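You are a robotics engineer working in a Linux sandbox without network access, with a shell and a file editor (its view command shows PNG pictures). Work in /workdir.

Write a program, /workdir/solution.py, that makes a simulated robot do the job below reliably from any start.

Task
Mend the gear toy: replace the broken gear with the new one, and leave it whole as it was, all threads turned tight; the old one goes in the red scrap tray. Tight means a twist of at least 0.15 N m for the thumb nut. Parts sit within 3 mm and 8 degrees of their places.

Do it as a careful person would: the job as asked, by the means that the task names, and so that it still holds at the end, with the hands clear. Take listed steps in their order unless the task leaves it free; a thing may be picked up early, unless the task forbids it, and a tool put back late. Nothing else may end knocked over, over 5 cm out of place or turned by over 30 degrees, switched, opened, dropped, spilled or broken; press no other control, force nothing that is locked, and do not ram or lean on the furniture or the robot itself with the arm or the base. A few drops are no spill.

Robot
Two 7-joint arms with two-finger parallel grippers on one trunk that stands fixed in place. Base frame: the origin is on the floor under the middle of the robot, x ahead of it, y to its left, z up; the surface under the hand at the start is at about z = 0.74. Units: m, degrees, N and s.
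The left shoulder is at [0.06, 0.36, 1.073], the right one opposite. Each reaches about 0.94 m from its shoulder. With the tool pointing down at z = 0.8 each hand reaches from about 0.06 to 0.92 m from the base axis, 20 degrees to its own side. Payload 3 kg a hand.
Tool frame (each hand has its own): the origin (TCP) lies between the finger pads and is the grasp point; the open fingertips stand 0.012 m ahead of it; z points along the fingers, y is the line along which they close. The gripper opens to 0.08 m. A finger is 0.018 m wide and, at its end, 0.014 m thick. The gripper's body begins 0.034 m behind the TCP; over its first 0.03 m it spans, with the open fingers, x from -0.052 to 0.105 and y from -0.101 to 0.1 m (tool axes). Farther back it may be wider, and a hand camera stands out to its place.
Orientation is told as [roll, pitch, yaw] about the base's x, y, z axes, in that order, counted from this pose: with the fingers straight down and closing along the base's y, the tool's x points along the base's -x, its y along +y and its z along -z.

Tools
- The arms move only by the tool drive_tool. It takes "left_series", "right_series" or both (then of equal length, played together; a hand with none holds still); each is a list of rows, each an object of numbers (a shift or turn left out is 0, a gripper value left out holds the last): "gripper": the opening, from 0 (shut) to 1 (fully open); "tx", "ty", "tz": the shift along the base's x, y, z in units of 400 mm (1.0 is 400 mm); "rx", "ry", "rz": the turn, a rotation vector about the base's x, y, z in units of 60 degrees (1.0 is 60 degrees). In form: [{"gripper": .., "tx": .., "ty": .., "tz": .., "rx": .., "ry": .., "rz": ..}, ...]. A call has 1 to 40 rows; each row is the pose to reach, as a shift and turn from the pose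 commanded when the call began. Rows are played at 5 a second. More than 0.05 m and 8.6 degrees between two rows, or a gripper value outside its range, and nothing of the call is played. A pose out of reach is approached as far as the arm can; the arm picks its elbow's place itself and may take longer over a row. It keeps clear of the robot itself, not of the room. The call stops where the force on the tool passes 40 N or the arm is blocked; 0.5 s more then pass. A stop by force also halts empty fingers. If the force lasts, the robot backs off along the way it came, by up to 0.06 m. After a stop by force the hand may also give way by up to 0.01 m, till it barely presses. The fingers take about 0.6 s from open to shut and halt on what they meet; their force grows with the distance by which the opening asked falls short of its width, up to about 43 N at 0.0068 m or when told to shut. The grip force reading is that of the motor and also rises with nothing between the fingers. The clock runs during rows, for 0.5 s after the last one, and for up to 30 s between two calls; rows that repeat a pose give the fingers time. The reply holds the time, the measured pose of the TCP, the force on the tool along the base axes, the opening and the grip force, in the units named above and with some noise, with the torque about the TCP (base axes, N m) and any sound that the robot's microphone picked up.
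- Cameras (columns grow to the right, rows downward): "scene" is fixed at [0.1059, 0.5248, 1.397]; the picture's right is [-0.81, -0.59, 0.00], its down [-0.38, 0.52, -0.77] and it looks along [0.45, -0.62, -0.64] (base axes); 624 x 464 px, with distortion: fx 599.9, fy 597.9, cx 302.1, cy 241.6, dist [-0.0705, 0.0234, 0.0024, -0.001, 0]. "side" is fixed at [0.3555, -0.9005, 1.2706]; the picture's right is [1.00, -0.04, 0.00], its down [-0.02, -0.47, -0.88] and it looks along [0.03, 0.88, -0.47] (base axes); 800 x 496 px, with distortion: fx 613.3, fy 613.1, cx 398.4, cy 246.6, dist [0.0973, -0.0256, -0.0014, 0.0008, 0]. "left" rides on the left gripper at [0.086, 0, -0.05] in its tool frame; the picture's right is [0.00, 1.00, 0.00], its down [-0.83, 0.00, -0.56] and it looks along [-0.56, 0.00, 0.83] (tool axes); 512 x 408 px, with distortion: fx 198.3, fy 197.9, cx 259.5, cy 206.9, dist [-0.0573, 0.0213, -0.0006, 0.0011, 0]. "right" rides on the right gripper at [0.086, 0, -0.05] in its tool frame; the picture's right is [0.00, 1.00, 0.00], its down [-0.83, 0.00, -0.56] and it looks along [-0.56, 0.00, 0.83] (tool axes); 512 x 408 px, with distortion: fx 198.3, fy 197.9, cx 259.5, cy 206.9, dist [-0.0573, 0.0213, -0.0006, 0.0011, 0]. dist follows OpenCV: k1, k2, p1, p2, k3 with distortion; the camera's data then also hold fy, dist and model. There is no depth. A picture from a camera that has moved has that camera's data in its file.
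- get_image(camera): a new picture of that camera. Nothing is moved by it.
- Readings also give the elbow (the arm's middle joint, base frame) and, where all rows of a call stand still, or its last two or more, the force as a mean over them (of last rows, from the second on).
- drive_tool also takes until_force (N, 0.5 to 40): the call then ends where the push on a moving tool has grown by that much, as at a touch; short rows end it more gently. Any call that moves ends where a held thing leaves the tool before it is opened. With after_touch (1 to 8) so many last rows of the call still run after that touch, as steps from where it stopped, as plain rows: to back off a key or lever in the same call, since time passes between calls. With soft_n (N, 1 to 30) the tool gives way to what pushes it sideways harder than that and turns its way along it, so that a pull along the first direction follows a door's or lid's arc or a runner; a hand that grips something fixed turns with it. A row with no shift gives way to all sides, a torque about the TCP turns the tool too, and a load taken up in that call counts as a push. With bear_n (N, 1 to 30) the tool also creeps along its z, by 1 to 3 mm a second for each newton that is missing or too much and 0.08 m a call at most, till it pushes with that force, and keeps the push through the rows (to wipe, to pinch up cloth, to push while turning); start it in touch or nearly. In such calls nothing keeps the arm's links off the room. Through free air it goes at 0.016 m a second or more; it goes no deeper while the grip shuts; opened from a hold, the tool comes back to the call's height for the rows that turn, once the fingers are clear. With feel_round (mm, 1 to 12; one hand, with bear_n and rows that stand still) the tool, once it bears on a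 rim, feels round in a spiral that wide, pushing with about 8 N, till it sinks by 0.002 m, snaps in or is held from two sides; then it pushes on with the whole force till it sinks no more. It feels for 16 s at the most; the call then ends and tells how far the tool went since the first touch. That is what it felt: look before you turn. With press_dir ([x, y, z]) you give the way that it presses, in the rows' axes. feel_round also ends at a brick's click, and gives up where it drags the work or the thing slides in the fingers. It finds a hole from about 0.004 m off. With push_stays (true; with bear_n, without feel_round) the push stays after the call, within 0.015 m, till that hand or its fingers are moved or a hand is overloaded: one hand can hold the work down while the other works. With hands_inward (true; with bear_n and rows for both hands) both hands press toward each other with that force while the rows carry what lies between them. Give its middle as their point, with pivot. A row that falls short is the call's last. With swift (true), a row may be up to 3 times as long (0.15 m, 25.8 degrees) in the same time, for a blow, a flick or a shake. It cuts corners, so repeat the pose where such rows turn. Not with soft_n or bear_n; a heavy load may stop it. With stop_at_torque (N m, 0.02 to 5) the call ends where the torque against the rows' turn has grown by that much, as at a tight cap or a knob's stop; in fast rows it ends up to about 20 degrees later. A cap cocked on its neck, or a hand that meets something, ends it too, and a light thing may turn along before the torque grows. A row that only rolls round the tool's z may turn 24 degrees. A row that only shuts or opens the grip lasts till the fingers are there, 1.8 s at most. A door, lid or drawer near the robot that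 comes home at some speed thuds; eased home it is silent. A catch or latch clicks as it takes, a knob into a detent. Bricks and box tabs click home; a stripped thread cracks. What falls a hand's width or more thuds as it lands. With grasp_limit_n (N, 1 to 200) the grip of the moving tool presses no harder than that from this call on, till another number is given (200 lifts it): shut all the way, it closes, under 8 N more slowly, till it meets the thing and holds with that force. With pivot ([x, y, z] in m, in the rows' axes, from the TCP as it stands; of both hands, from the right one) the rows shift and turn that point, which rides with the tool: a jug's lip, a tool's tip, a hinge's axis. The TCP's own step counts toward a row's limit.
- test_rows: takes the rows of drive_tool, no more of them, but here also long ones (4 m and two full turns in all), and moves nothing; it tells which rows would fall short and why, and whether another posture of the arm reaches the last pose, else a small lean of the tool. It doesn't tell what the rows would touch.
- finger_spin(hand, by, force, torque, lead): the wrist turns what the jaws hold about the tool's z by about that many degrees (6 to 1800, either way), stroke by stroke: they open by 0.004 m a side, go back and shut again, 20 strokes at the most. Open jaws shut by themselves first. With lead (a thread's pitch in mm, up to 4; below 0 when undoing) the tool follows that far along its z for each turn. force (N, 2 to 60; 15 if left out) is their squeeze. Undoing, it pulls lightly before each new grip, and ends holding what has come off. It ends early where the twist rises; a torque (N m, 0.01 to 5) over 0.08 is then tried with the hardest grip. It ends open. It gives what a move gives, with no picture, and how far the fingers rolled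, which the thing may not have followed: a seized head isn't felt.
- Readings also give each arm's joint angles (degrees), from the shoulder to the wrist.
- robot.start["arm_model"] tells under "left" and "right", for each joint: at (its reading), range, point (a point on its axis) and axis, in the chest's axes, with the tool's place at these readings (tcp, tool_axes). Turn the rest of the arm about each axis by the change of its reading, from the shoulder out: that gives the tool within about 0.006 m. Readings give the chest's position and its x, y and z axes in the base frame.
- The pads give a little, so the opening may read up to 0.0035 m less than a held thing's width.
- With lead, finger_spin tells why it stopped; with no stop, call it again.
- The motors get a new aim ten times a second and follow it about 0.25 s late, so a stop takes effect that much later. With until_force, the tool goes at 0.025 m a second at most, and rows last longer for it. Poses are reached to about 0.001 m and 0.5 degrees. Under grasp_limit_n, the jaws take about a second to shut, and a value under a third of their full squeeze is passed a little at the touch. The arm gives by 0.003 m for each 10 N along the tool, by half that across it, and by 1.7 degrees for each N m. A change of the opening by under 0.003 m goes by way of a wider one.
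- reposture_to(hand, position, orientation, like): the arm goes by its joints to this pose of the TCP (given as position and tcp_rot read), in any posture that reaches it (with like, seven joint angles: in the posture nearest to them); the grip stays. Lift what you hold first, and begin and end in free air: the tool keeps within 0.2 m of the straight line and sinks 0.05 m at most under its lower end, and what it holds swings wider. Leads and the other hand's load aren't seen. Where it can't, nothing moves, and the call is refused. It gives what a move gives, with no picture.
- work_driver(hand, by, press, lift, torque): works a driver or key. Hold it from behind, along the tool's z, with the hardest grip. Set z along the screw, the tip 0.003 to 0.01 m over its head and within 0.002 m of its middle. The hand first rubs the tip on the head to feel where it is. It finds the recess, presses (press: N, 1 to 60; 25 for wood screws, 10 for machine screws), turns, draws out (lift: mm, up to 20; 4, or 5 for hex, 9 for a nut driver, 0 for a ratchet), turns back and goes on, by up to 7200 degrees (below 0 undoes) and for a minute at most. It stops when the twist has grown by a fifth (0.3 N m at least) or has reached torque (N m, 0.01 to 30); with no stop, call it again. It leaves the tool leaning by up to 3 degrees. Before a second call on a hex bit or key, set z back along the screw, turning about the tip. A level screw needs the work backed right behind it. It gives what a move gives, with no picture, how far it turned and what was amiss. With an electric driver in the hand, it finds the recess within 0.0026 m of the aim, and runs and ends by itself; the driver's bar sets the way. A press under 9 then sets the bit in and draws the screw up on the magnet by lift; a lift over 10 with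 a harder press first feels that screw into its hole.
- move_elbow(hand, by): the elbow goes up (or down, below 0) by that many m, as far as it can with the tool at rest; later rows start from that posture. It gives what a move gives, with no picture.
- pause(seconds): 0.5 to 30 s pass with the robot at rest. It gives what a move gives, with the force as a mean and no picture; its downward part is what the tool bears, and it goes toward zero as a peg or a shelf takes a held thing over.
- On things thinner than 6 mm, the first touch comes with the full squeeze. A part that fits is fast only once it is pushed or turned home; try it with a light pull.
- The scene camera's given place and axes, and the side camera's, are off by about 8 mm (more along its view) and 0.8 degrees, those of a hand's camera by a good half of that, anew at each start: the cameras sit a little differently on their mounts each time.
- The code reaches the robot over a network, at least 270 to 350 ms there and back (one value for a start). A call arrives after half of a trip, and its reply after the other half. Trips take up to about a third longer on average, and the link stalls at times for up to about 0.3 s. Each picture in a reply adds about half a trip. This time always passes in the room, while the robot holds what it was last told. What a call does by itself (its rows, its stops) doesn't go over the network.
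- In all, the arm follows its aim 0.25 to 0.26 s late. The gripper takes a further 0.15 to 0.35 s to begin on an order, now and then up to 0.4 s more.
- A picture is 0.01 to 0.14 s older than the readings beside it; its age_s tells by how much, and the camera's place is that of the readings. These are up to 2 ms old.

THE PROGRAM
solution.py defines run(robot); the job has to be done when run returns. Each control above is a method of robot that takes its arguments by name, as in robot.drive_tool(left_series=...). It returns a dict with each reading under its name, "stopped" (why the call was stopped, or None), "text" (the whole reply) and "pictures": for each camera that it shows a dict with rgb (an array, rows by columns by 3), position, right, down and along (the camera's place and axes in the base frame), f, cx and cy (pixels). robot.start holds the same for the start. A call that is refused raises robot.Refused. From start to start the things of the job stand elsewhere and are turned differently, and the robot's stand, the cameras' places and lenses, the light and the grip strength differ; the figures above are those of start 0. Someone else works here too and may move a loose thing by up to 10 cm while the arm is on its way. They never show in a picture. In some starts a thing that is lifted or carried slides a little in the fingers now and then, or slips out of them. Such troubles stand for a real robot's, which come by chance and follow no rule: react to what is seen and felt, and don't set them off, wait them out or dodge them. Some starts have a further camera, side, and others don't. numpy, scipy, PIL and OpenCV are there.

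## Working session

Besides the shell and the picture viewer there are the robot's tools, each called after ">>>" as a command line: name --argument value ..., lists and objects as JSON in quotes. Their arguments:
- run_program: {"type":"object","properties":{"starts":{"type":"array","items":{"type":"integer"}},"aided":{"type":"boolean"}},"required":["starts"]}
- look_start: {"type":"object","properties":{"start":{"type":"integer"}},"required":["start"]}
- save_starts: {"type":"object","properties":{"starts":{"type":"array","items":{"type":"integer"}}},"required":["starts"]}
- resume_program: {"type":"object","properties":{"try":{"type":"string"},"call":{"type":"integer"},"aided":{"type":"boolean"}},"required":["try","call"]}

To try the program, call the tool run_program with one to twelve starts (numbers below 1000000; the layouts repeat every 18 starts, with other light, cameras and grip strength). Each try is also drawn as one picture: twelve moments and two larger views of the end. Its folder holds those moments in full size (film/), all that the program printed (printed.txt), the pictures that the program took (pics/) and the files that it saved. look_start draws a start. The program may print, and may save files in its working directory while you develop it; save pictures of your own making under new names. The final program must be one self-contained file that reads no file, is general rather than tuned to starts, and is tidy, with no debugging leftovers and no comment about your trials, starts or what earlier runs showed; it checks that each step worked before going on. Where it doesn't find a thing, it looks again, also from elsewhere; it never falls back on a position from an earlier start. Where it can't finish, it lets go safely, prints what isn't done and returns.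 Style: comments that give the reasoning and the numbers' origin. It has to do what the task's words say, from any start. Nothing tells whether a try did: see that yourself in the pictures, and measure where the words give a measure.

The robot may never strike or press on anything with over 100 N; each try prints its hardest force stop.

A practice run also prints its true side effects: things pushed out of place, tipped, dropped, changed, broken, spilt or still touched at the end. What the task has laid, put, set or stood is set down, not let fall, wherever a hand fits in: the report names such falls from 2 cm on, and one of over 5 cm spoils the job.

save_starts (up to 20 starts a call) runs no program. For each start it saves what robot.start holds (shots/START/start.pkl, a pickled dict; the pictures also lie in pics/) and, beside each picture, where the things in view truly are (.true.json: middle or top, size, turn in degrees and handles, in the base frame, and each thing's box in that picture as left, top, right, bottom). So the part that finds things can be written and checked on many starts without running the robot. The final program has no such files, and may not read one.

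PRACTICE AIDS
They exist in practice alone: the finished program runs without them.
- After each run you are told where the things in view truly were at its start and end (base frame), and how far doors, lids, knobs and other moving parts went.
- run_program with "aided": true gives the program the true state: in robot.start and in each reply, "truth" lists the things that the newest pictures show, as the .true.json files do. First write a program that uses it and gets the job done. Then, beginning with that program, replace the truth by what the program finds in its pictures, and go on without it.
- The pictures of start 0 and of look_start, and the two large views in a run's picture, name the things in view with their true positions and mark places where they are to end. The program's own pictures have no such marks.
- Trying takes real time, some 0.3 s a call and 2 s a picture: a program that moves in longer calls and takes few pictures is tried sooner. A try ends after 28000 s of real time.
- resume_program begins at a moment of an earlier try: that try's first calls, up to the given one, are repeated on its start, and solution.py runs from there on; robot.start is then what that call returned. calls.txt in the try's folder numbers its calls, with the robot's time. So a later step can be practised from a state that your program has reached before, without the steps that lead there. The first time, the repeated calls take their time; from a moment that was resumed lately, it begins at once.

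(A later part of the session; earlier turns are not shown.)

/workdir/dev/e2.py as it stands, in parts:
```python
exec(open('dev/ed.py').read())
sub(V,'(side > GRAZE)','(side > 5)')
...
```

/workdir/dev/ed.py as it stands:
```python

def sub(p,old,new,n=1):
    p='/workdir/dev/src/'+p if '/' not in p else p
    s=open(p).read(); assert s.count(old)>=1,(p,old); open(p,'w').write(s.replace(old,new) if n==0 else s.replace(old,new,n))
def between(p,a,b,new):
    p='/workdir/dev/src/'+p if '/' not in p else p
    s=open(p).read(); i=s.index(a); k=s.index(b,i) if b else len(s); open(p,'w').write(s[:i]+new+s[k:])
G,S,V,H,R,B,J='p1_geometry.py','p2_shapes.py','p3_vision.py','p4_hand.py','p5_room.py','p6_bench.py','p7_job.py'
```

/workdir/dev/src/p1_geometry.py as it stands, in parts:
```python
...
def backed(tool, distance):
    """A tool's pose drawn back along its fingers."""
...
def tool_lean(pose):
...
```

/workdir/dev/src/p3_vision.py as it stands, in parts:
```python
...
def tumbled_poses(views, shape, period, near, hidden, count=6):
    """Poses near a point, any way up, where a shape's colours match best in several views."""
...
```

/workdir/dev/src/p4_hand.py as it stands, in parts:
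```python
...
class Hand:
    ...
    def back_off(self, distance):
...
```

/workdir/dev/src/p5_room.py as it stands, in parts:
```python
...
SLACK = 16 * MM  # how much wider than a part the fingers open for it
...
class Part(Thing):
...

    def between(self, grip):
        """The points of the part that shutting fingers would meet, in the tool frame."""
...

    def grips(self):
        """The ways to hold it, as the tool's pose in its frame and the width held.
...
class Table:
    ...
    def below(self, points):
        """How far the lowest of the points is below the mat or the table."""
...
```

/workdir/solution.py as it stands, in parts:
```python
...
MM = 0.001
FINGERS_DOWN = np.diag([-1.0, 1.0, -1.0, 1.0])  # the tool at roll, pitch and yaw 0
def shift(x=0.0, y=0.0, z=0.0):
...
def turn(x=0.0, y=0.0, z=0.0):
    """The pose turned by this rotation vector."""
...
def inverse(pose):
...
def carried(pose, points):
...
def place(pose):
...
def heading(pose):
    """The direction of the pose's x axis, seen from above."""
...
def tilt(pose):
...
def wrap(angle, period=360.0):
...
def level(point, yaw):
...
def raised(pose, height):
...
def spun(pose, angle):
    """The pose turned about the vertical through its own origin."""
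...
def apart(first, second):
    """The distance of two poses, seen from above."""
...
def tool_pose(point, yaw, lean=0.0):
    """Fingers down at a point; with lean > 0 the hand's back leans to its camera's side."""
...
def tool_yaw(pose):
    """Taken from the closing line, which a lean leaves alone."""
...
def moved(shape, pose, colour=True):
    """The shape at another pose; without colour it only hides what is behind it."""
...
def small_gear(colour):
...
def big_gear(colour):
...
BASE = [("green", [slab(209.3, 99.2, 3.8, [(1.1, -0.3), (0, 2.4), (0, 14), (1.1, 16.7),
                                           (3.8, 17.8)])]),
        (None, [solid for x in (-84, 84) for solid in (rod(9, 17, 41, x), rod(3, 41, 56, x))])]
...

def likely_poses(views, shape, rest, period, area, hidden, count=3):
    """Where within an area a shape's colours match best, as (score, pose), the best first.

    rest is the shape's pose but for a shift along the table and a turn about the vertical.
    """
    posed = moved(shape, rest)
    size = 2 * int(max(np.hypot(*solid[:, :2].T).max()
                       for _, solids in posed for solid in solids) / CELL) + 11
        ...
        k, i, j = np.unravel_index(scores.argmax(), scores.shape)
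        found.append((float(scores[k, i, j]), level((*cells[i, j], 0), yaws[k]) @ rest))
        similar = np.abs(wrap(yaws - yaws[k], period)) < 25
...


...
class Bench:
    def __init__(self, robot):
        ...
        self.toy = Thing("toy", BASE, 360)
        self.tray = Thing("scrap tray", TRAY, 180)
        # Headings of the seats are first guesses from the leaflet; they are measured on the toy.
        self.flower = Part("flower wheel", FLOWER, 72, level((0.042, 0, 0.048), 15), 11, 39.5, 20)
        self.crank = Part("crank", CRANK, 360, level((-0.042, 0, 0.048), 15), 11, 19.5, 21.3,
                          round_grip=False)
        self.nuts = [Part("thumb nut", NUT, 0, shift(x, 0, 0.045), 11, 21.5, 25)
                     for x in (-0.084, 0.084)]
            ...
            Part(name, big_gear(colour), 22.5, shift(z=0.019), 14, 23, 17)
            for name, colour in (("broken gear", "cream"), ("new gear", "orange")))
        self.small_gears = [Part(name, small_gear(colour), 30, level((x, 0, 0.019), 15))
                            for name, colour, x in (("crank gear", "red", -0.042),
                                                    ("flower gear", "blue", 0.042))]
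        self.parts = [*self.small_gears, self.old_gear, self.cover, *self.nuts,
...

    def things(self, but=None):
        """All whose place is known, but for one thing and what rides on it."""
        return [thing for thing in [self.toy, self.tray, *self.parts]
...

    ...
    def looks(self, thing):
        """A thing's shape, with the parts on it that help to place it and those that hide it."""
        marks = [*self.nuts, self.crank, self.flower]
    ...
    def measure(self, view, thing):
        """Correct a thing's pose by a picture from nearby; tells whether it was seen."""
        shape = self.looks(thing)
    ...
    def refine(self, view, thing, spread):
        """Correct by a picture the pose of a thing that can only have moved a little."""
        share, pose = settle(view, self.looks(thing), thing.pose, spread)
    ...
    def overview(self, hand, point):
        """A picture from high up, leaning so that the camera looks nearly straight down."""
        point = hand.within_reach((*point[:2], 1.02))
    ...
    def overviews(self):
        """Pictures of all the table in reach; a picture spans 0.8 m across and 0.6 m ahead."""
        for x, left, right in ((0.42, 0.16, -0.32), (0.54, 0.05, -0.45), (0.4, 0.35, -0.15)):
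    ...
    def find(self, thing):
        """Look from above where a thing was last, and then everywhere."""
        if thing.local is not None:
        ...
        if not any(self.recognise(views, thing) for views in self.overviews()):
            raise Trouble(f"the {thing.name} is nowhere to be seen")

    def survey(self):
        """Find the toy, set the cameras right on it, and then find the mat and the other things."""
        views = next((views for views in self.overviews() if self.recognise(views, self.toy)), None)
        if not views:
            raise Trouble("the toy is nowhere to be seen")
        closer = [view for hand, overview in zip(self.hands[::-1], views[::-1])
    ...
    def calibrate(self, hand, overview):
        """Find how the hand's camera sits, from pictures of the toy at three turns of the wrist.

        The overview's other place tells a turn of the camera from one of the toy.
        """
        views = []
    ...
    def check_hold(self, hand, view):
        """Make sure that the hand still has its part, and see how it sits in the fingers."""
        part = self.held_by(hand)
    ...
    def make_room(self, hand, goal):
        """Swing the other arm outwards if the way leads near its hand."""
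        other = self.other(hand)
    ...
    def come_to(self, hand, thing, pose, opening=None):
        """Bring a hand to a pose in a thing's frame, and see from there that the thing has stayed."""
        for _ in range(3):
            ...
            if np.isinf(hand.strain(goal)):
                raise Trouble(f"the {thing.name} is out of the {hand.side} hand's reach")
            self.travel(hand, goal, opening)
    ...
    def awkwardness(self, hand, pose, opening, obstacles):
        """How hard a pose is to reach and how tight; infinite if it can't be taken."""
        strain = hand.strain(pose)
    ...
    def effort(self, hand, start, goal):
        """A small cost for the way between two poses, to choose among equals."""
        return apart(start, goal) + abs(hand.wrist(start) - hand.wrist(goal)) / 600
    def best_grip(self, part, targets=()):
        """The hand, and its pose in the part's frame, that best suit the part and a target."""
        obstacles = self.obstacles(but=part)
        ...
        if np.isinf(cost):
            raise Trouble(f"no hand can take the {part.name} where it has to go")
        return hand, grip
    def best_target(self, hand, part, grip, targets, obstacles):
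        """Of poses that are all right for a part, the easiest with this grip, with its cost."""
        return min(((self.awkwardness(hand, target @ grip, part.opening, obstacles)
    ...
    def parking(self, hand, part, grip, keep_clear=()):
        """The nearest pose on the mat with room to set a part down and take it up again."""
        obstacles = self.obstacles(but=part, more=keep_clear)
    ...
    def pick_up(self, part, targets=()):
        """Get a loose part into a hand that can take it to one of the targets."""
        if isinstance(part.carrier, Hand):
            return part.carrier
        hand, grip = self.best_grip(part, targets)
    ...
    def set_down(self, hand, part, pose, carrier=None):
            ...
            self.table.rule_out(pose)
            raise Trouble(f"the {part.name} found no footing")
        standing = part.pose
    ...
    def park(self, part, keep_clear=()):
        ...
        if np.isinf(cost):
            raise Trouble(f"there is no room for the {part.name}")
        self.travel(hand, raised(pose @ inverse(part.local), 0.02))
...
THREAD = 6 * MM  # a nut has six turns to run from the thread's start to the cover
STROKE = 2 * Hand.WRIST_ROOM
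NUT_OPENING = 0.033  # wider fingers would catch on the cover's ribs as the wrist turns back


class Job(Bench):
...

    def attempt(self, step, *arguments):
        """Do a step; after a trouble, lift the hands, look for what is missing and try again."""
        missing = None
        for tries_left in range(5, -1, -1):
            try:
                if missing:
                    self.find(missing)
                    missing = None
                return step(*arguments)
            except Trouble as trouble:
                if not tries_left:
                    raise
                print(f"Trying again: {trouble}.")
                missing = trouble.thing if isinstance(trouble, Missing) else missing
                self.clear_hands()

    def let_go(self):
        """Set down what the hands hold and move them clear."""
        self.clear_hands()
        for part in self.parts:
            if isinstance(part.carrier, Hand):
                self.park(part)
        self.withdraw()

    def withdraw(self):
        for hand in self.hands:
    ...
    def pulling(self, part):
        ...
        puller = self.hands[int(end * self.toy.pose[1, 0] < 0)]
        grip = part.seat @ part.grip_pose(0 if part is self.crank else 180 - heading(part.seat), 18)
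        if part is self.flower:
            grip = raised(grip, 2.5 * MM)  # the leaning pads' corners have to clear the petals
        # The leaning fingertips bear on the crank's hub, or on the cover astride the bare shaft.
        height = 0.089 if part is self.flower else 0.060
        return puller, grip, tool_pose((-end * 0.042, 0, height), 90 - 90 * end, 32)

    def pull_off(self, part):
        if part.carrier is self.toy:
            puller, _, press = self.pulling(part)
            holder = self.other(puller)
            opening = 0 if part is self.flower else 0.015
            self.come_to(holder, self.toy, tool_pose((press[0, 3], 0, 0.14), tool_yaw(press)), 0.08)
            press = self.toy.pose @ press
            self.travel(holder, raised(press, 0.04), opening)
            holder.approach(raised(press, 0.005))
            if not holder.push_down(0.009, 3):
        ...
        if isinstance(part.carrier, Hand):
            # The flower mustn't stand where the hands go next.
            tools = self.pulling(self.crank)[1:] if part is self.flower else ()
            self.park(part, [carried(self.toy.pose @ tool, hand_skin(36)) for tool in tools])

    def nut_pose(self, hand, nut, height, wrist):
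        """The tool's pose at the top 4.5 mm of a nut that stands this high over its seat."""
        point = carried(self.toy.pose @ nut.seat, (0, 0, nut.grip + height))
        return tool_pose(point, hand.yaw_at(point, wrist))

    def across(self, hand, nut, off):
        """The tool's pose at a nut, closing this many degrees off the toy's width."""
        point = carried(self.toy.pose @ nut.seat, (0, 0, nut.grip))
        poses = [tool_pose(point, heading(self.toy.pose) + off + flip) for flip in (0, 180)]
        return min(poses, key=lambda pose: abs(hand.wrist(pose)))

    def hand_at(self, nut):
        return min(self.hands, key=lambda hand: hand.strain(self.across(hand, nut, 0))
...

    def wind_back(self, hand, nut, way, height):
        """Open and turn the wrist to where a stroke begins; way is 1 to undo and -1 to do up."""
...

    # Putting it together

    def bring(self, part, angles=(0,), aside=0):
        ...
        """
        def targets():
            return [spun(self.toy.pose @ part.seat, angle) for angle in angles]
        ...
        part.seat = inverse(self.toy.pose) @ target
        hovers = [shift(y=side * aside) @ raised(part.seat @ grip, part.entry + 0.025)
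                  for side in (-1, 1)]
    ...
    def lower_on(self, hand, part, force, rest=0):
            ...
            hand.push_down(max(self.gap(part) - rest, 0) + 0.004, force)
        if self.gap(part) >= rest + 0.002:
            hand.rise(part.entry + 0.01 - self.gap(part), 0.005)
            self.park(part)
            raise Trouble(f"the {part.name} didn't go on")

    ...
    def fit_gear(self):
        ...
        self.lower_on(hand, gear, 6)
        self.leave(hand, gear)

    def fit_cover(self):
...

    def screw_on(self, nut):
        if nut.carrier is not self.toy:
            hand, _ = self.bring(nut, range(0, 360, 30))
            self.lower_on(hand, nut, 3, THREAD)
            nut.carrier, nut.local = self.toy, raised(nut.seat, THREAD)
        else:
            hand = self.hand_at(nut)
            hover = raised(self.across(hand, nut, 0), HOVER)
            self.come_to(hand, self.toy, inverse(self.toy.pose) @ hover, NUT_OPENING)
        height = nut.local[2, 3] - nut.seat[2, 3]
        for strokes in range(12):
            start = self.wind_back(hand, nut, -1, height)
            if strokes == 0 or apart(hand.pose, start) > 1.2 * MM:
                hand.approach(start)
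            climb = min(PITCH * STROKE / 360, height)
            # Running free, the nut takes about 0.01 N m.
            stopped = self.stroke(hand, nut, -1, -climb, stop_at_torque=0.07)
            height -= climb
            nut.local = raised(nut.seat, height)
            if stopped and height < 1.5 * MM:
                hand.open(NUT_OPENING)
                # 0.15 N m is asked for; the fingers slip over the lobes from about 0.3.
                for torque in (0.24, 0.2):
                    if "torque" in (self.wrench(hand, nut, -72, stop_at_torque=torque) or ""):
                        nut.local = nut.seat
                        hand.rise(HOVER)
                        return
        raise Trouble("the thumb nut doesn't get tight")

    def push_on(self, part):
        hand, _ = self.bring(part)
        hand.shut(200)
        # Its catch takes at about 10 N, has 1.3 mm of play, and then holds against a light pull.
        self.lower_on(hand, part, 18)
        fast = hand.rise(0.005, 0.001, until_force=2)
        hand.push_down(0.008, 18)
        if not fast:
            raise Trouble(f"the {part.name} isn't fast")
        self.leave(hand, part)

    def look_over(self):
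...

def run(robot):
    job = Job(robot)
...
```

```bash
cd /workdir; cat > dev/src/p6_bench.py <<'E'
# ---------------------------------------------------------------------------
# The work bench: keeping track of the things, and handling any one of them.
# ---------------------------------------------------------------------------

# With this share of its outline on clear edges a thing counts as seen, and as surely seen.
SEEN, SURE = 0.25, 0.5
HOVER = 0.045  # from this far behind its grip, a thing shows whole in front of the fingers
CARRY_FORCE = 25  # N; some fifty times the weight of any part


def cheapest(choices):
    """Of tuples that begin with a cost, the one with the least."""
    return min(choices, key=lambda choice: choice[0], default=(np.inf,))


def likeliest(choices):
    """Of tuples that begin with a score, the one with the highest."""
    return max(choices, key=lambda choice: choice[0])


class Bench:
    def __init__(self, robot):
        readings = dict(robot.start)
        self.hands = [Hand(robot, side, readings) for side in ("left", "right")]
        self.table = None
        self.toy = Thing("toy", BASE, 360)
        self.tray = Thing("scrap tray", TRAY, 180)
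        # The seats' headings are first guesses; they are measured on the toy.
        self.flower = Part("flower wheel", FLOWER, 72, level((0.042, 0, 0.048), 15), 11, 39.5)
        self.crank = Part("crank", CRANK, 360, level((-0.042, 0, 0.048), 15), 11, 19.5, False)
        self.nuts = [Part("thumb nut", NUT, 0, shift(x, 0, 0.045), 11, 15.5)
                     for x in (-0.084, 0.084)]
        self.cover = Part("cover", COVER, 180, shift(z=0.041), 18, 13.5, False)
        self.old_gear, self.new_gear = (
            Part(name, big_gear(colour), 22.5, shift(z=0.019), 14, 20.5)
            for name, colour in (("broken gear", "cream"), ("new gear", "orange")))
        self.small_gears = [Part(name, small_gear(colour), 30, level((x, 0, 0.019), 15))
                            for name, colour, x in (("crank gear", "red", -0.042),
                                                    ("flower gear", "blue", 0.042))]
        self.parts = [*self.small_gears, self.old_gear, self.cover, *self.nuts,
                      self.crank, self.flower]
        for part in self.parts:
            part.carrier, part.local = self.toy, part.seat
        self.parts.append(self.new_gear)
        self.lost = []  # things that have to be looked for before the work goes on

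    def things(self, but=None):
        """All whose place is known, but for one thing and what rides on it."""
        return [thing for thing in [self.toy, self.tray, *self.parts]
                if thing.local is not None and but not in (thing, thing.carrier or thing)
                and (thing.carrier is not self.toy or self.toy.local is not None)]

    def held_by(self, hand):
        return next((part for part in self.parts if part.carrier is hand), None)

    def other(self, hand):
        return self.hands[hand is self.hands[0]]

    def nearest_hand(self, point):
        """The hand that has a point most nearly in the middle of its reach; a free one first."""
        return min(self.hands,
                   key=lambda hand: abs(hand.polar(point)[0] - 0.5) + bool(self.held_by(hand)))

    # Looking

    def looks(self, thing):
        """A thing's shape, with the parts on it that help to place it and those that hide it."""
        marks = [*self.nuts, self.crank, self.flower]
        if self.cover.carrier is not self.toy:
            marks += self.small_gears
        shape = list(thing.shape)
        for part in self.parts:
            if part.carrier is thing:
                shape += moved(part.shape, part.local, part in marks)
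        for part in self.parts:
            if isinstance(part.carrier, Hand) and part is not thing and thing.local is not None:
                shape += moved(part.shape, inverse(thing.pose) @ part.pose, False)
        return shape

    def in_the_way(self, thing=None):
        """The solids of the other things; for a part, which may lie on them, only those like it."""
        mistaken = [None] + [colour for colour, _ in thing.shape] if thing in self.parts else None
        return [solid for other in self.things(but=thing)
                for colour, solids in moved(other.shape, other.pose)
                if not mistaken or colour in mistaken for solid in solids]

    def sightings(self, views, thing, area, height=MAT):
        """Where in an area a level thing may stand, as (share of outline, pose, colour match)."""
        shape = self.looks(thing)
        found = []
        for match, guess in likely_poses(views, shape, height, thing.period or 10, area,
                                         self.in_the_way(thing)):
            if thing.local is not None:
                # Of the headings that look alike, the one nearest to the last is taken.
                change = heading(guess) - heading(thing.pose)
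                period = 180 if thing is self.toy else thing.period or 1
                guess = spun(guess, wrap(change, period) - change)
            if match > 0.12:
                share, pose = likeliest(settle([view], shape, guess, thing.sliding)
                                        for view in views)
                found.append((share, pose if share >= SEEN else guess, match))
        return found

    def measure(self, view, thing):
        """Correct a thing's pose by a picture from nearby; tells whether it was seen."""
        if tilt(thing.pose) > 1:
            return self.refine(view, thing, (2, 2, 2, 0, 0, 0))
        fits = [settle([view], self.looks(thing), thing.pose, thing.sliding)]
        if fits[0][0] < SURE or apart(fits[0][1], thing.pose) > 4 * MM:
            fits += self.sightings([view], thing, cells_near(thing.pose, 0.11), thing.pose[2, 3])
        share, pose = likeliest(fits)[:2]
        # A part that fits poorly and isn't where it should be has probably tipped over.
        doubtful = thing in self.parts and apart(pose, thing.pose) > 3 * MM
        if share < (SURE if doubtful else SEEN):
            return False
        thing.put(pose, thing.carrier)
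        return True

    def refine(self, view, thing, spread):
        """Correct by a picture the pose of a thing that can only have moved a little."""
        share, pose = settle([view], self.looks(thing), thing.pose, spread)
        if share >= SEEN:
            thing.put(pose, thing.carrier)
        return share >= SEEN

    def views_round(self, point):
        """Pictures of a point from three sides, as far as there is room for the hand."""
        hand, obstacles = self.nearest_hand(point), self.obstacles()
        radius, direction = hand.polar(point)
        views = []
        for wrist in np.array([115, 0, -115]) * (np.sign(hand.wrist(hand.pose)) or 1):
            poses = [tool_pose(stand, hand.yaw_at(stand, wrist)) for stand in
                     (hand.point_at(radius + off, direction, MAT + 0.115)
                      for off in (0, -0.03, 0.03, -0.06, 0.06, -0.1, 0.1))]
            cost, pose = cheapest((self.awkwardness(hand, pose, 0.08, obstacles) + 0.5 * k, pose)
                                  for k, pose in enumerate(poses))
            if cost < 9:
                self.travel(hand, pose, 0.08)
                views.append(hand.look())
        return views

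    def lie_of(self, views, part, near):
        """How a part lies near a pose, any way up, as (share of outline, pose)."""
        # A part that fits nearly as well standing as tipped is taken to stand.
        fits = [(0, near)]
        for height in (MAT, TABLE):
            for _, guess, _ in self.sightings(views, part, cells_near(near, 0.06), height):
                share, pose = settle(views, part.shape, guess, part.sliding)
                fits.append((1.15 * share, pose))
        guesses = tumbled_poses(views, part.shape, part.period, place(near), self.in_the_way(part))
        for guess in guesses + [likeliest(fits)[1]]:
            share, pose = settle(views, part.shape, guess, part.tumbling)
            if carried(pose, part.skin)[:, 2].min() > TABLE - 3 * MM:
                fits.append((share, pose))
        return likeliest(fits)

    def examine(self, part, near):
        """Look closely for a part near a pose; tells whether it was found."""
        views = self.views_round(place(near))
        share, pose = self.lie_of(views, part, near) if len(views) > 1 else (0, near)
        if share < SEEN:
            return False
        seated = part.carrier is self.toy and apart(pose, self.toy.pose @ part.seat) < 4 * MM
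        if not seated:
            part.put(pose)
        return True

    def overview(self, hand, point):
        """A picture from high up, leaning so that the camera looks nearly straight down."""
        point = hand.within_reach((*point[:2], 1.02))
        self.travel(hand, tool_pose(point, 0, -15), None if self.held_by(hand) else 0.08)
        return hand.look()

    def overviews(self):
        """Pictures of all the table in reach; a picture spans 0.8 m across and 0.6 m ahead."""
        for x, left, right in ((0.42, 0.16, -0.32), (0.54, 0.05, -0.45), (0.4, 0.35, -0.15)):
            yield [self.overview(hand, (x, y)) for hand, y in zip(self.hands, (left, right))]

    def recognise(self, views, thing):
        """Look for a thing all over the table, the likeliest place first; tells if it was found."""
        def promise(sighting):
            share, pose, match = sighting
            return share + match - (0 if thing.local is None else 2 * apart(pose, thing.pose))

        area = self.table.area if self.table else np.ones(CELLS.shape[:2], bool)
        tried = []
        for share, pose, match in sorted(self.sightings(views, thing, area), key=promise)[::-1]:
            if thing not in self.parts:
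                if share + match > 0.5:
                    thing.put(pose)
                    return True
            elif all(apart(pose, other) > 0.04 for other in tried):
                if self.examine(thing, pose):
                    return True
                tried.append(pose)
        return False

    def find(self, thing):
        """Look from above where a thing was last, and then everywhere."""
        if thing.local is not None:
            last = place(thing.pose)
            if self.recognise([self.overview(self.nearest_hand(last), last)], thing):
                return
        if not any(self.recognise(views, thing) for views in self.overviews()):
            raise Trouble(f"the {thing.name} is nowhere to be seen")

    def survey(self):
        """Find the toy, set the cameras right on it, and then find the mat and the other things."""
        views = next((views for views in self.overviews() if self.recognise(views, self.toy)), None)
        if not views:
            raise Trouble("the toy is nowhere to be seen")
        closer = [view for hand, overview in zip(self.hands[::-1], views[::-1])
                  for view in self.calibrate(hand, overview)]
        for thing in (self.tray, self.new_gear):
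            self.table = Table(views + closer, self.toy.pose, self.in_the_way())
            if not self.recognise(views, thing):
                self.find(thing)
        self.table = Table(views + closer, self.toy.pose, self.in_the_way())

    def calibrate(self, hand, overview):
        """Find how the hand's camera sits, from pictures of the toy at three turns of the wrist.

        The overview's other place tells a turn of the camera from one of the toy.
        """
        views = []
        for wrist, along, height in ((0, 0, 0.19), (-115, -0.04, 0.15), (115, 0.04, 0.14)):
            point = hand.within_reach(carried(self.toy.pose, (along, 0, height)))
            self.travel(hand, tool_pose(point, hand.yaw_at(point, wrist)), 0.08)
            views.append(hand.look())
        hand.cast = np.median([view.cast for view in views], axis=0)
        for view in views + [overview]:
            view.balance(hand.cast)
        pose, _ = fit(views, self.looks(self.toy), self.toy.pose,
                      reaches=(20, 14, 10, 7, 5, 4, 3), calibrate=True)
        for part in (self.crank, self.flower):
            turned, _ = fit(views, part.shape, pose @ part.seat, (0, 0, 0, 0, 0, 30))
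            part.local = part.seat = inverse(pose) @ turned
        shape = self.looks(self.toy)
        if min(fit([view], shape, pose, (0.1, 0.1, 0, 0, 0, 0), (2,))[1] for view in views) < SEEN:
            raise Missing(self.toy)
        overview.mount = views[0].mount
        earlier, share = fit([overview], shape, pose)
        unmoved = share >= SEEN and apart(earlier, pose) < 0.008
        pose, _ = fit(views + [overview] * unmoved, shape, pose, reaches=(5, 3, 2, 2),
                      calibrate=True)
        hand.mount = views[0].mount
        self.toy.put(pose)
        return views

    def dropped(self, hand):
        """The part that has fallen out of a hand's fingers, if one has."""
        part = self.held_by(hand)
        if not part or hand.width > part.width / 2:
            return None
        part.put(level((*place(part.pose)[:2], MAT), heading(part.pose)))
        return part

    def check_hold(self, hand, view):
        """Make sure that the hand still has its part, and see how it sits in the fingers."""
        part = self.held_by(hand)
        if self.dropped(hand):
            raise Missing(part)
        # Between flat pads a part can only slide along them and swing about the closing line.
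        # The cover's ends are too far off to tell how it has slid lengthwise.
        spread = (0 if part is self.cover else 1, 0.3, 1, 0.3, 2, 2)
        shape = moved(part.shape, part.local)
        share, tool = settle([view], shape, view.tool, spread)
        if share < SURE:
            slid = likeliest(settle([view], shape, view.tool @ shift(z=slide) @ turn(y=swing),
                                    spread)
                             for slide in (-0.004, 0.004, 0.008) for swing in (-12, 0, 12))
            share, tool = slid if slid[0] > share + 0.1 else (share, tool)
        if share >= SEEN:
            part.local = inverse(view.tool) @ tool @ part.local

    # Getting about

    def obstacles(self, but=None, more=()):
        points = [carried(thing.pose, thing.skin) for thing in self.things(but)
                  if not isinstance(thing.carrier, Hand)]
        around_mat = self.table.others if self.table else np.zeros((0, 3))
        return cKDTree(np.vstack([around_mat, *points, *more]))

    def make_room(self, hand, goal):
        """Swing the other arm outwards if the way leads near its hand."""
        other = self.other(hand)
        way = np.linspace(place(hand.pose), place(goal), 8)[:, :2]
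        if np.linalg.norm(way - place(other.pose)[:2], axis=1).min() > 0.36:
            return
        # Each hand sweeps 0.15 m round its TCP; the rest is for the forearms.
        for direction in other.sign * np.arange(-30, 56, 5):
            point = other.point_at(0.42, direction, max(other.pose[2, 3], 0.93))
            if np.linalg.norm(way - point[:2], axis=1).min() > 0.42 and (
                    other.sign * (point[1] - goal[1, 3]) > 0.25):
                break
        wrist = np.clip(other.wrist(other.pose), -Hand.WRIST_ROOM, Hand.WRIST_ROOM)
        other.follow(other.route(tool_pose(point, other.yaw_at(point, wrist)), point[2], 1))

    def travel(self, hand, goal, opening=None, beside=False):
        """Take the lowest way to a pose that leaves 15 mm of room all round; with a part, slowly.

        With beside, the other hand stays, and this one turns before it sets out.
        """
        if not beside:
            self.make_room(hand, goal)
        points = hand_skin(round(max(hand.width, opening or 0) / MM))
        part = self.held_by(hand)
        if part:
            points = np.vstack([points, carried(part.local, part.skin)])
        obstacles = self.obstacles()
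        lowest = max(hand.pose[2, 3], goal[2, 3])
        ways = []
        for height, turn_at in itertools.product(np.arange(lowest, max(lowest, 0.93) + MM, 0.012),
                                                 (0,) if beside else (0.5, 0, 1)):
            legs = hand.route(goal, height, turn_at, fineness=3)[1:-1]
            swept = np.vstack([carried(pose, points) for leg in legs for pose in leg] or [[0, 0, 1]])
            ways.append((min(clearance(obstacles, swept, 0.015), swept[:, 2].min() - MAT),
                         height, turn_at))
            if ways[-1][0] == 0.015:
                break
        _, height, turn_at = likeliest(ways)
        hand.follow(hand.route(goal, height, turn_at, 0.025 if part else Hand.STEP), opening)

    def come_to(self, hand, thing, pose, opening=None):
        """Bring a hand to a pose in a thing's frame, and see from there that the thing has stayed."""
        for _ in range(3):
            goal = thing.pose @ pose
            if np.isinf(hand.strain(goal)):
                raise Trouble(f"the {thing.name} is out of the {hand.side} hand's reach")
            self.travel(hand, goal, opening)
            view = hand.look()
            if self.held_by(hand):
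                self.check_hold(hand, view)
            if not self.measure(view, thing):
                break
            if apart(goal, thing.pose @ pose) < 0.012:
                return view
            if thing in self.parts:
                raise Trouble(f"the {thing.name} has been moved")  # it may need another grip
        raise Missing(thing)

    # Choosing grips and places

    def awkwardness(self, hand, pose, opening, obstacles):
        """How hard a pose is to reach and how tight; infinite if it can't be taken."""
        strain = hand.strain(pose)
        if np.isinf(strain):
            return strain
        points = carried(pose, hand_skin(round(opening / MM)))
        room = clearance(obstacles, points, 0.02)
        clash = max(0.004 - room, self.table.below(points) - MM, 0)
        return strain + ((0.02 - room) / 0.006) ** 2 + (clash / MM) ** 2

    def effort(self, hand, start, goal):
        """A small cost for the way between two poses, to choose among equals."""
        return apart(start, goal) + abs(hand.wrist(start) - hand.wrist(goal)) / 600

    def best_grip(self, part, targets=()):
        """The hand, and its pose in the part's frame, that best suit the part and a target."""
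        obstacles = self.obstacles(but=part)
        choices = []
        for (grip, width), hand in itertools.product(part.grips(), self.hands):
            start = part.pose @ grip
            cost = (self.awkwardness(hand, start, width + SLACK, obstacles)
                    + self.effort(hand, hand.pose, start))
            if cost > cheapest(choices)[0]:
                continue
            # A grip that doesn't suit the target means setting the part down once more.
            again = 15 * bool(targets) + abs(tool_lean(grip)) / 20 + tilt(part.stance(grip)) / 2
            if targets and part.held_upright(grip):
                again = min(again, self.best_target(hand, part, grip, targets, obstacles)[0])
            choices.append((cost + again, hand, grip, width))
        if np.isinf(cheapest(choices)[0]):
            raise Trouble(f"no hand can take the {part.name}")
        _, hand, grip, part.width = cheapest(choices)
        return hand, grip

    def best_target(self, hand, part, grip, targets, obstacles):
        """Of poses that are all right for a part, the easiest with this grip, with its cost."""
        return cheapest((self.awkwardness(hand, target @ grip, part.opening, obstacles)
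                         + self.effort(hand, part.pose @ grip, target @ grip), target)
                        for target in targets)

    def parking(self, hand, part, grip, keep_clear=()):
        """The nearest pose on the mat with room to set a part down and take it up again."""
        obstacles = self.obstacles(but=part, more=keep_clear)
        room = self.table.room(obstacles.data[obstacles.data[:, 2] < MAT + 0.07])
        spots = CELLS[::5, ::5][room[::5, ::5] > 0.015]
        outline = part.skin[np.unique(np.round(part.skin[:, :2] / 0.006), axis=0,
                                      return_index=True)[1]]
        stance = part.stance(grip)
        regrip = part.grip_pose(min(part.grip_turns, key=lambda yaw: abs(wrap(yaw - tool_yaw(grip)))))
        options = []
        for angle in range(-180, 180, 15):
            yaw = tool_yaw(part.pose @ grip) - tool_yaw(grip) + angle
            gaps = room[cells_of(spots[:, None] + carried(turn(z=yaw), outline)[:, :2])].min(1)
            costs = (10 * np.linalg.norm(spots - place(part.pose)[:2], axis=1) + abs(angle) / 200
                     + (np.maximum(0.035 - gaps, 0) / 0.008) ** 2)
            options += [(cost, yaw, *spot) for cost, spot in zip(costs[gaps > 0.008],
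                                                                 spots[gaps > 0.008])]
        best = np.inf, None
        for cost, yaw, x, y in sorted(options):
            if cost > best[0]:
                break
            pose = level((x, y, MAT), yaw)
            cost += self.effort(hand, part.pose @ grip, pose @ stance @ grip)
            for tool in (pose @ stance @ grip, pose @ regrip):
                if cost + hand.strain(tool) >= best[0]:
                    break
                cost += self.awkwardness(hand, tool, part.opening, obstacles)
            else:
                best = cheapest([best, (cost, pose @ stance)])
        return best

    # Handling

    def take(self, hand, part, force=CARRY_FORCE, grip=FINGERS_DOWN):
        """Shut the fingers on a part, which they centre; gives its pose in the tool frame."""
        hand.shut(force)
        if abs(hand.width - part.width) > 0.0045:
            hand.open(part.opening)
            hand.back_off(HOVER)
            raise Missing(part)
        local = inverse(hand.pose) @ part.pose
        return shift(y=-(local @ grip)[1, 3]) @ local

    def reach_for(self, hand, part, grip, force=CARRY_FORCE):
        """Go to a part, look at it, or at the toy that it sits in, and grip it."""
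        seen = self.toy if part.carrier is self.toy else part
        self.come_to(hand, seen, inverse(seen.pose) @ part.pose @ backed(grip, HOVER), part.opening)
        hand.approach(part.pose @ grip)
        return self.take(hand, part, force, grip)

    def lift(self, hand, part, grip):
        """Take a loose part and lift it straight off; if it drags the toy along, put it back."""
        local = self.reach_for(hand, part, grip)
        start = hand.pose
        if hand.rise(part.entry + 0.006, 0.005, until_force=3):
            hand.glide(start, 0.005, until_force=5)
            raise Trouble(f"the {part.name} didn't come up")
        part.carrier, part.local = hand, local

    def pick_up(self, part, targets=()):
        """Get a loose part into a hand, if possible one that can take it to one of the targets."""
        if not isinstance(part.carrier, Hand):
            hand, grip = self.best_grip(part, targets)
            self.lift(hand, part, grip)
        return part.carrier

    def pick_up_for(self, part, targets):
        """Get a part upright into a hand; gives the hand and the target that it can reach best."""
        for _ in range(3):
            hand = self.pick_up(part, targets)
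            grip = inverse(part.local)
            cost, target = self.best_target(hand, part, grip, targets, self.obstacles())
            if np.isfinite(cost) and part.held_upright(grip):
                return hand, target
            self.park(part)
        raise Trouble(f"no grip takes the {part.name} where it has to go")

    def set_down(self, hand, part, pose, carrier=None):
        """Lower a part from over a pose until it stands, let go, and see that it stays upright."""
        goal = pose @ inverse(part.local)
        hand.glide(raised(goal, 0.005), 0.005, until_force=3)
        touched = hand.push_down(0.02, 2)
        if not touched or hand.pose[2, 3] > goal[2, 3] + 0.008:
            hand.rise(0.03)
            self.table.rule_out(pose)
            raise Trouble(f"the {part.name} found no footing")
        floor = carried(pose, part.skin)[:, 2].min() if tilt(pose) > 1 else pose[2, 3]
        yaw = tool_yaw(hand.pose) - tool_yaw(inverse(part.local))
        part.put(level((*place(part.pose)[:2], floor), yaw), carrier)
        hand.open(part.opening)
        hand.back_off(HOVER)
        if not self.measure(hand.look(), part):
            raise Missing(part)

    def park(self, part, keep_clear=()):
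        """Stand a loose part on the mat, out of the way, unless it stands so already."""
        if part.carrier is None and tilt(part.pose) < 1 and part.pose[2, 3] < MAT + MM:
            obstacles = self.obstacles(but=part, more=keep_clear)
            if clearance(obstacles, carried(part.pose, part.skin), 0.02) > 0.008:
                return
        hand = self.pick_up(part)
        cost, pose = self.parking(hand, part, inverse(part.local), keep_clear)
        if np.isinf(cost):
            raise Trouble(f"there is no room for the {part.name}")
        self.travel(hand, raised(pose @ inverse(part.local), 0.02))
        self.check_hold(hand, hand.look())
        self.set_down(hand, part, pose)

    def clear_hands(self):
        """Let go of whatever is fixed to the toy, lift both hands off, and note what has fallen."""
        for hand in self.hands:
            if self.held_by(hand):
                hand.drive([row()] * 4)  # empty fingers take this long to shut
                self.lost += filter(None, [self.dropped(hand)])
            elif hand.squeezing:
                hand.open(hand.width + 0.008)
            if hand.pose[2, 3] < MAT + 0.12:
                hand.rise(MAT + 0.13 - hand.pose[2, 3])

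E
cat > dev/e3.py <<'E'
exec(open('dev/ed.py').read())
sub(R,'''    def between(self, grip):''','''    def held_upright(self, grip):
        """Whether a grip is near enough to an upright one to fit the part with it."""
        return abs(tool_lean(grip)) < 10 and apart(grip, np.eye(4)) < 0.005

    def between(self, grip):''')
sub(V,'''def likely_poses(views, shape, rest, period, area, hidden, count=3):
    """Where within an area a shape's colours match best, as (score, pose), the best first.

    rest is the shape's pose but for a shift along the table and a turn about the vertical.
    """
    posed = moved(shape, rest)
''','''def likely_poses(views, shape, height, period, area, hidden, count=3):
    """Where in an area the colours of a shape that stands level match best, as (match, pose)."""
    posed = moved(shape, shift(z=height))
''')
sub(V,'level((*cells[i, j], 0), yaws[k]) @ rest))','level((*cells[i, j], height), yaws[k])))')
between(J,'    def attempt(self','    def withdraw','''    def attempt(self, step, *arguments):
        """Do a step; after a trouble, lift the hands, look for what is missing and try again."""
        for tries_left in range(7, -1, -1):
            try:
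                while self.lost:
                    self.find(self.lost[0])
                    del self.lost[0]
                return step(*arguments)
            except Trouble as trouble:
                if not tries_left:
                    raise
                print(f"Trying again: {trouble}.")
                if isinstance(trouble, Missing) and trouble.thing not in self.lost:
                    self.lost.append(trouble.thing)
                self.clear_hands()

    def let_go(self):
        """Set down what the hands hold and move them clear."""
        self.clear_hands()
        for part in self.parts:
            if isinstance(part.carrier, Hand):
                self.park(part)
        self.withdraw()

''')
between(J,'        grip = part.seat @ part.grip_pose(0 if part','    def pull_off','''        # The leaning fingertips bear on the crank's hub, or on the cover astride the bare shaft.
        height = 0.089 if part is self.flower else 0.060
        for lean in (32, 30, 28, 26):
            press = tool_pose((-end * 0.042, 0, height), 90 - 90 * end, lean)
            if np.isfinite(self.other(puller).strain(self.toy.pose @ press)):
                break
        yaw = 0 if part is self.crank else 180 - heading(part.seat)
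        grip = part.seat @ part.grip_pose(yaw, 50 - lean)
        if part is self.flower:
            grip = raised(grip, 2.5 * MM)  # the leaning pads' corners have to clear the petals
        return puller, grip, press

''')
between(J,'''        if isinstance(part.carrier, Hand):
            # The flower''','    def hand_at','''        # The flower mustn't stand where the hands go next.
        tools = self.pulling(self.crank)[1:] if part is self.flower else ()
        self.park(part, [carried(self.toy.pose @ tool, hand_skin(36)) for tool in tools])

    def over_stud(self, nut):
        """Where the TCP turns a nut. It grips a loose one fully, and a seated one by its top."""
        return carried(self.toy.pose @ nut.seat, (0, 0, nut.grip + THREAD))

    def across(self, hand, nut, off):
        """The tool's pose at a nut, closing this many degrees off the toy's width."""
        poses = [tool_pose(self.over_stud(nut), heading(self.toy.pose) + off + flip)
                 for flip in (0, 180)]
        return min(poses, key=lambda pose: abs(hand.wrist(pose)))

''')
between(J,'    def wind_back','    # Putting it together','''    def wind_back(self, hand, nut, way):
        """Open and turn the wrist to where a stroke begins; way is 1 to undo and -1 to do up."""
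        point = self.over_stud(nut)
        start = tool_pose(point, hand.yaw_at(point, -way * hand.sign * Hand.WRIST_ROOM))
        angle = hand.sign * (hand.wrist(start) - hand.wrist(hand.pose))
        count = int(abs(angle) / Hand.ROLL) + 1
        step = (0, 0, point[2] - hand.pose[2, 3])
        if hand.drive([row(opening=NUT_OPENING)]
                      + [row(step, (0, 0, angle * (k + 1) / count)) for k in range(count)]):
            raise Trouble("a finger caught on the toy")
        if apart(hand.pose, start) > 1.2 * MM:
            hand.approach(start)

    def stroke(self, hand, nut, way, climb, **options):
        """Turn a nut as far as the wrist goes, with a light grip that can't drag the toy.

        Gives how far along the thread that takes it, and why the turn was stopped, or None.
        """
        self.wind_back(hand, nut, way)
        before = hand.wrist(hand.pose)
        rows = [row((0, 0, climb * share), (0, 0, way * STROKE * share))
                for share in [k / 12 for k in range(1, 13)] + [1]]
        stopped = hand.drive([row(opening=0)] + rows, grasp_limit_n=12, **options)
        if abs(hand.width - nut.width) > 0.003:
            raise Trouble("the thumb nut isn't between the fingers")
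        return PITCH * abs(hand.wrist(hand.pose) - before) / 360, stopped

    def run_off(self, nut):
        """Loosen a nut, turn it off its thread and lift it."""
        hand = self.hand_at(nut)
        hover = raised(self.across(hand, nut, -25), HOVER)
        self.come_to(hand, self.toy, inverse(self.toy.pose) @ hover, NUT_OPENING)
        hand.approach(self.across(hand, nut, -25))
        self.wrench(hand, nut, 54)
        travel = 0
        for _ in range(12):
            travel += self.stroke(hand, nut, 1, np.clip(THREAD - travel, 0, CLIMB))[0]
            if travel > THREAD + 0.2 * MM:
                # A light pull tells whether it is off the thread.
                rest = hand.pose
                local = inverse(rest) @ raised(self.toy.pose @ nut.seat, THREAD)
                if not hand.rise(0.012, 0.002, until_force=2):
                    nut.carrier, nut.local = hand, shift(y=-local[1, 3]) @ local
                    return
                hand.glide(rest)
        raise Trouble("the thumb nut doesn't come off")

    def unscrew(self, nut):
        if nut.carrier is self.toy:
            self.run_off(nut)
        self.park(nut)

    def uncover(self):
        cover = self.cover
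        if cover.carrier is self.toy:
            # It is too long to turn far, so the grip has to suit a place on the mat.
            cost, *choice = cheapest(
                (hand.strain(cover.pose @ grip) + self.effort(hand, hand.pose, cover.pose @ grip)
                 + self.parking(hand, cover, grip)[0], hand, grip)
                for hand in self.hands for grip in map(cover.grip_pose, cover.grip_turns)
                if np.isfinite(hand.strain(cover.pose @ grip)))
            if np.isinf(cost):
                raise Trouble("the cover can't be taken to a free place")
            self.lift(choice[0], cover, choice[1])
        self.park(cover)

    def scrap(self):
        gear = self.old_gear
        inside = inverse(self.tray.pose) @ gear.pose
        if not isinstance(gear.carrier, Hand) and (np.abs(place(inside)) < [0.04, 0.03, 0.02]).all():
            gear.put(gear.pose, self.tray)
            return
        hand, target = self.pick_up_for(gear, [self.tray.pose @ level((0, 0, 0.004), angle)
                                               for angle in range(0, 360, 30)])
        inside = inverse(self.tray.pose) @ target
        self.come_to(hand, self.tray, raised(inside @ inverse(gear.local), HOVER))
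        self.set_down(hand, gear, self.tray.pose @ inside, self.tray)

''')
sub(J,'''STROKE = 2 * Hand.WRIST_ROOM
''','''STROKE = 2 * Hand.WRIST_ROOM
CLIMB = PITCH * STROKE / 360
''')
between(J,'''        def targets():''','''        hovers = [''','''        hand, target = self.pick_up_for(part, [spun(self.toy.pose @ part.seat, angle)
                                               for angle in angles])
        part.seat, grip = inverse(self.toy.pose) @ target, inverse(part.local)
''')
sub(J,'''        if self.gap(part) >= rest + 0.002:
            hand.rise(part.entry + 0.01 - self.gap(part), 0.005)
            self.park(part)
''','''        # A part that won't lift off again is on, and has only slid in the fingers.
        if self.gap(part) >= rest + 0.002 and not hand.rise(
                part.entry + 0.01 - self.gap(part), 0.003, until_force=3):
            self.park(part)
''')
sub(J,'''        self.leave(hand, gear)
''','''        if not self.refine(self.leave(hand, gear), gear, (0.5, 0.5, 0, 0, 0, 10)):
            raise Missing(gear)
''')
between(J,'    def screw_on(self, nut):','def run(robot)','''    def screw_on(self, nut):
        if nut.carrier is self.toy:
            self.run_off(nut)  # an earlier attempt has left it somewhere on its thread
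        hand, _ = self.bring(nut, range(0, 360, 30))
        self.lower_on(hand, nut, 3, THREAD)
        nut.carrier, nut.local = self.toy, nut.seat
        left = THREAD
        for _ in range(13):
            # Running free, the nut takes about 0.01 N m.
            travel, stopped = self.stroke(hand, nut, -1, -np.clip(left, 0, CLIMB),
                                          stop_at_torque=0.07)
            left -= travel
            if stopped and left < 1.5 * MM:
                hand.open(NUT_OPENING)
                # 0.15 N m is asked for; the fingers slip over the lobes from about 0.3.
                for torque in (0.25, 0.21):
                    if "torque" in (self.wrench(hand, nut, -72, stop_at_torque=torque) or ""):
                        hand.rise(HOVER)
                        return
        raise Trouble("the thumb nut doesn't get tight")

    def push_on(self, part):
        """Set the crank or flower lightly on its shaft, push it over its catch and tug at it."""
        if part.carrier is self.toy:
            hand, grip = self.best_grip(part)
            part.carrier, part.local = hand, self.reach_for(hand, part, grip, 200)
        else:
            hand, _ = self.bring(part)
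            hand.shut(200)
            self.lower_on(hand, part, 4, 0.004)
        part.carrier, part.local = self.toy, part.seat
        # The catch takes at about 10 N and has 1.3 mm of play; 2 N is half the toy's weight.
        for force in (18, 25):
            if hand.push_down(0.025, force) and hand.rise(0.005, 0.001, until_force=2):
                hand.push_down(0.01, 8)
                if self.refine(self.leave(hand, part), part, (0.5, 0.5, 0, 0, 0, 5)):
                    return
                raise Missing(part)
        raise Trouble(f"the {part.name} isn't fast")

    def look_over(self):
        """See from above that the toy stands whole, and move the hands clear."""
        hand = self.nearest_hand(place(self.toy.pose))
        point = hand.within_reach(carried(self.toy.pose, (0, 0, 0.15)))
        above = tool_pose(point, hand.yaw_at(point, -Hand.WRIST_MIDDLE))
        self.come_to(hand, self.toy, inverse(self.toy.pose) @ above, 0.08)
        self.withdraw()


''')
E
python3 dev/e3.py; python3 dev/build.py final && python3 -m pyflakes solution.py 2>&1 | head; cat dev/build.py
```

```text
1787 lines
python3.13: No module named pyflakes
"""build.py final | build.py dev [STOP] [RESUME state file]"""
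import glob,sys
src=''.join(open(f).read() for f in sorted(glob.glob('/workdir/dev/src/p*.py')))
if sys.argv[1]=='dev':
    src+=open('/workdir/dev/harness.py').read()
    src+='STOP = %d\nRESUME = %r\n'%(int(sys.argv[2]) if len(sys.argv)>2 else 99, sys.argv[3] if len(sys.argv)>3 else None)
    if len(sys.argv)>4: src+=open(sys.argv[4]).read()
open('/workdir/solution.py','w').write(src); compile(src,'s','exec'); print(src.count('\n'),'lines')
```

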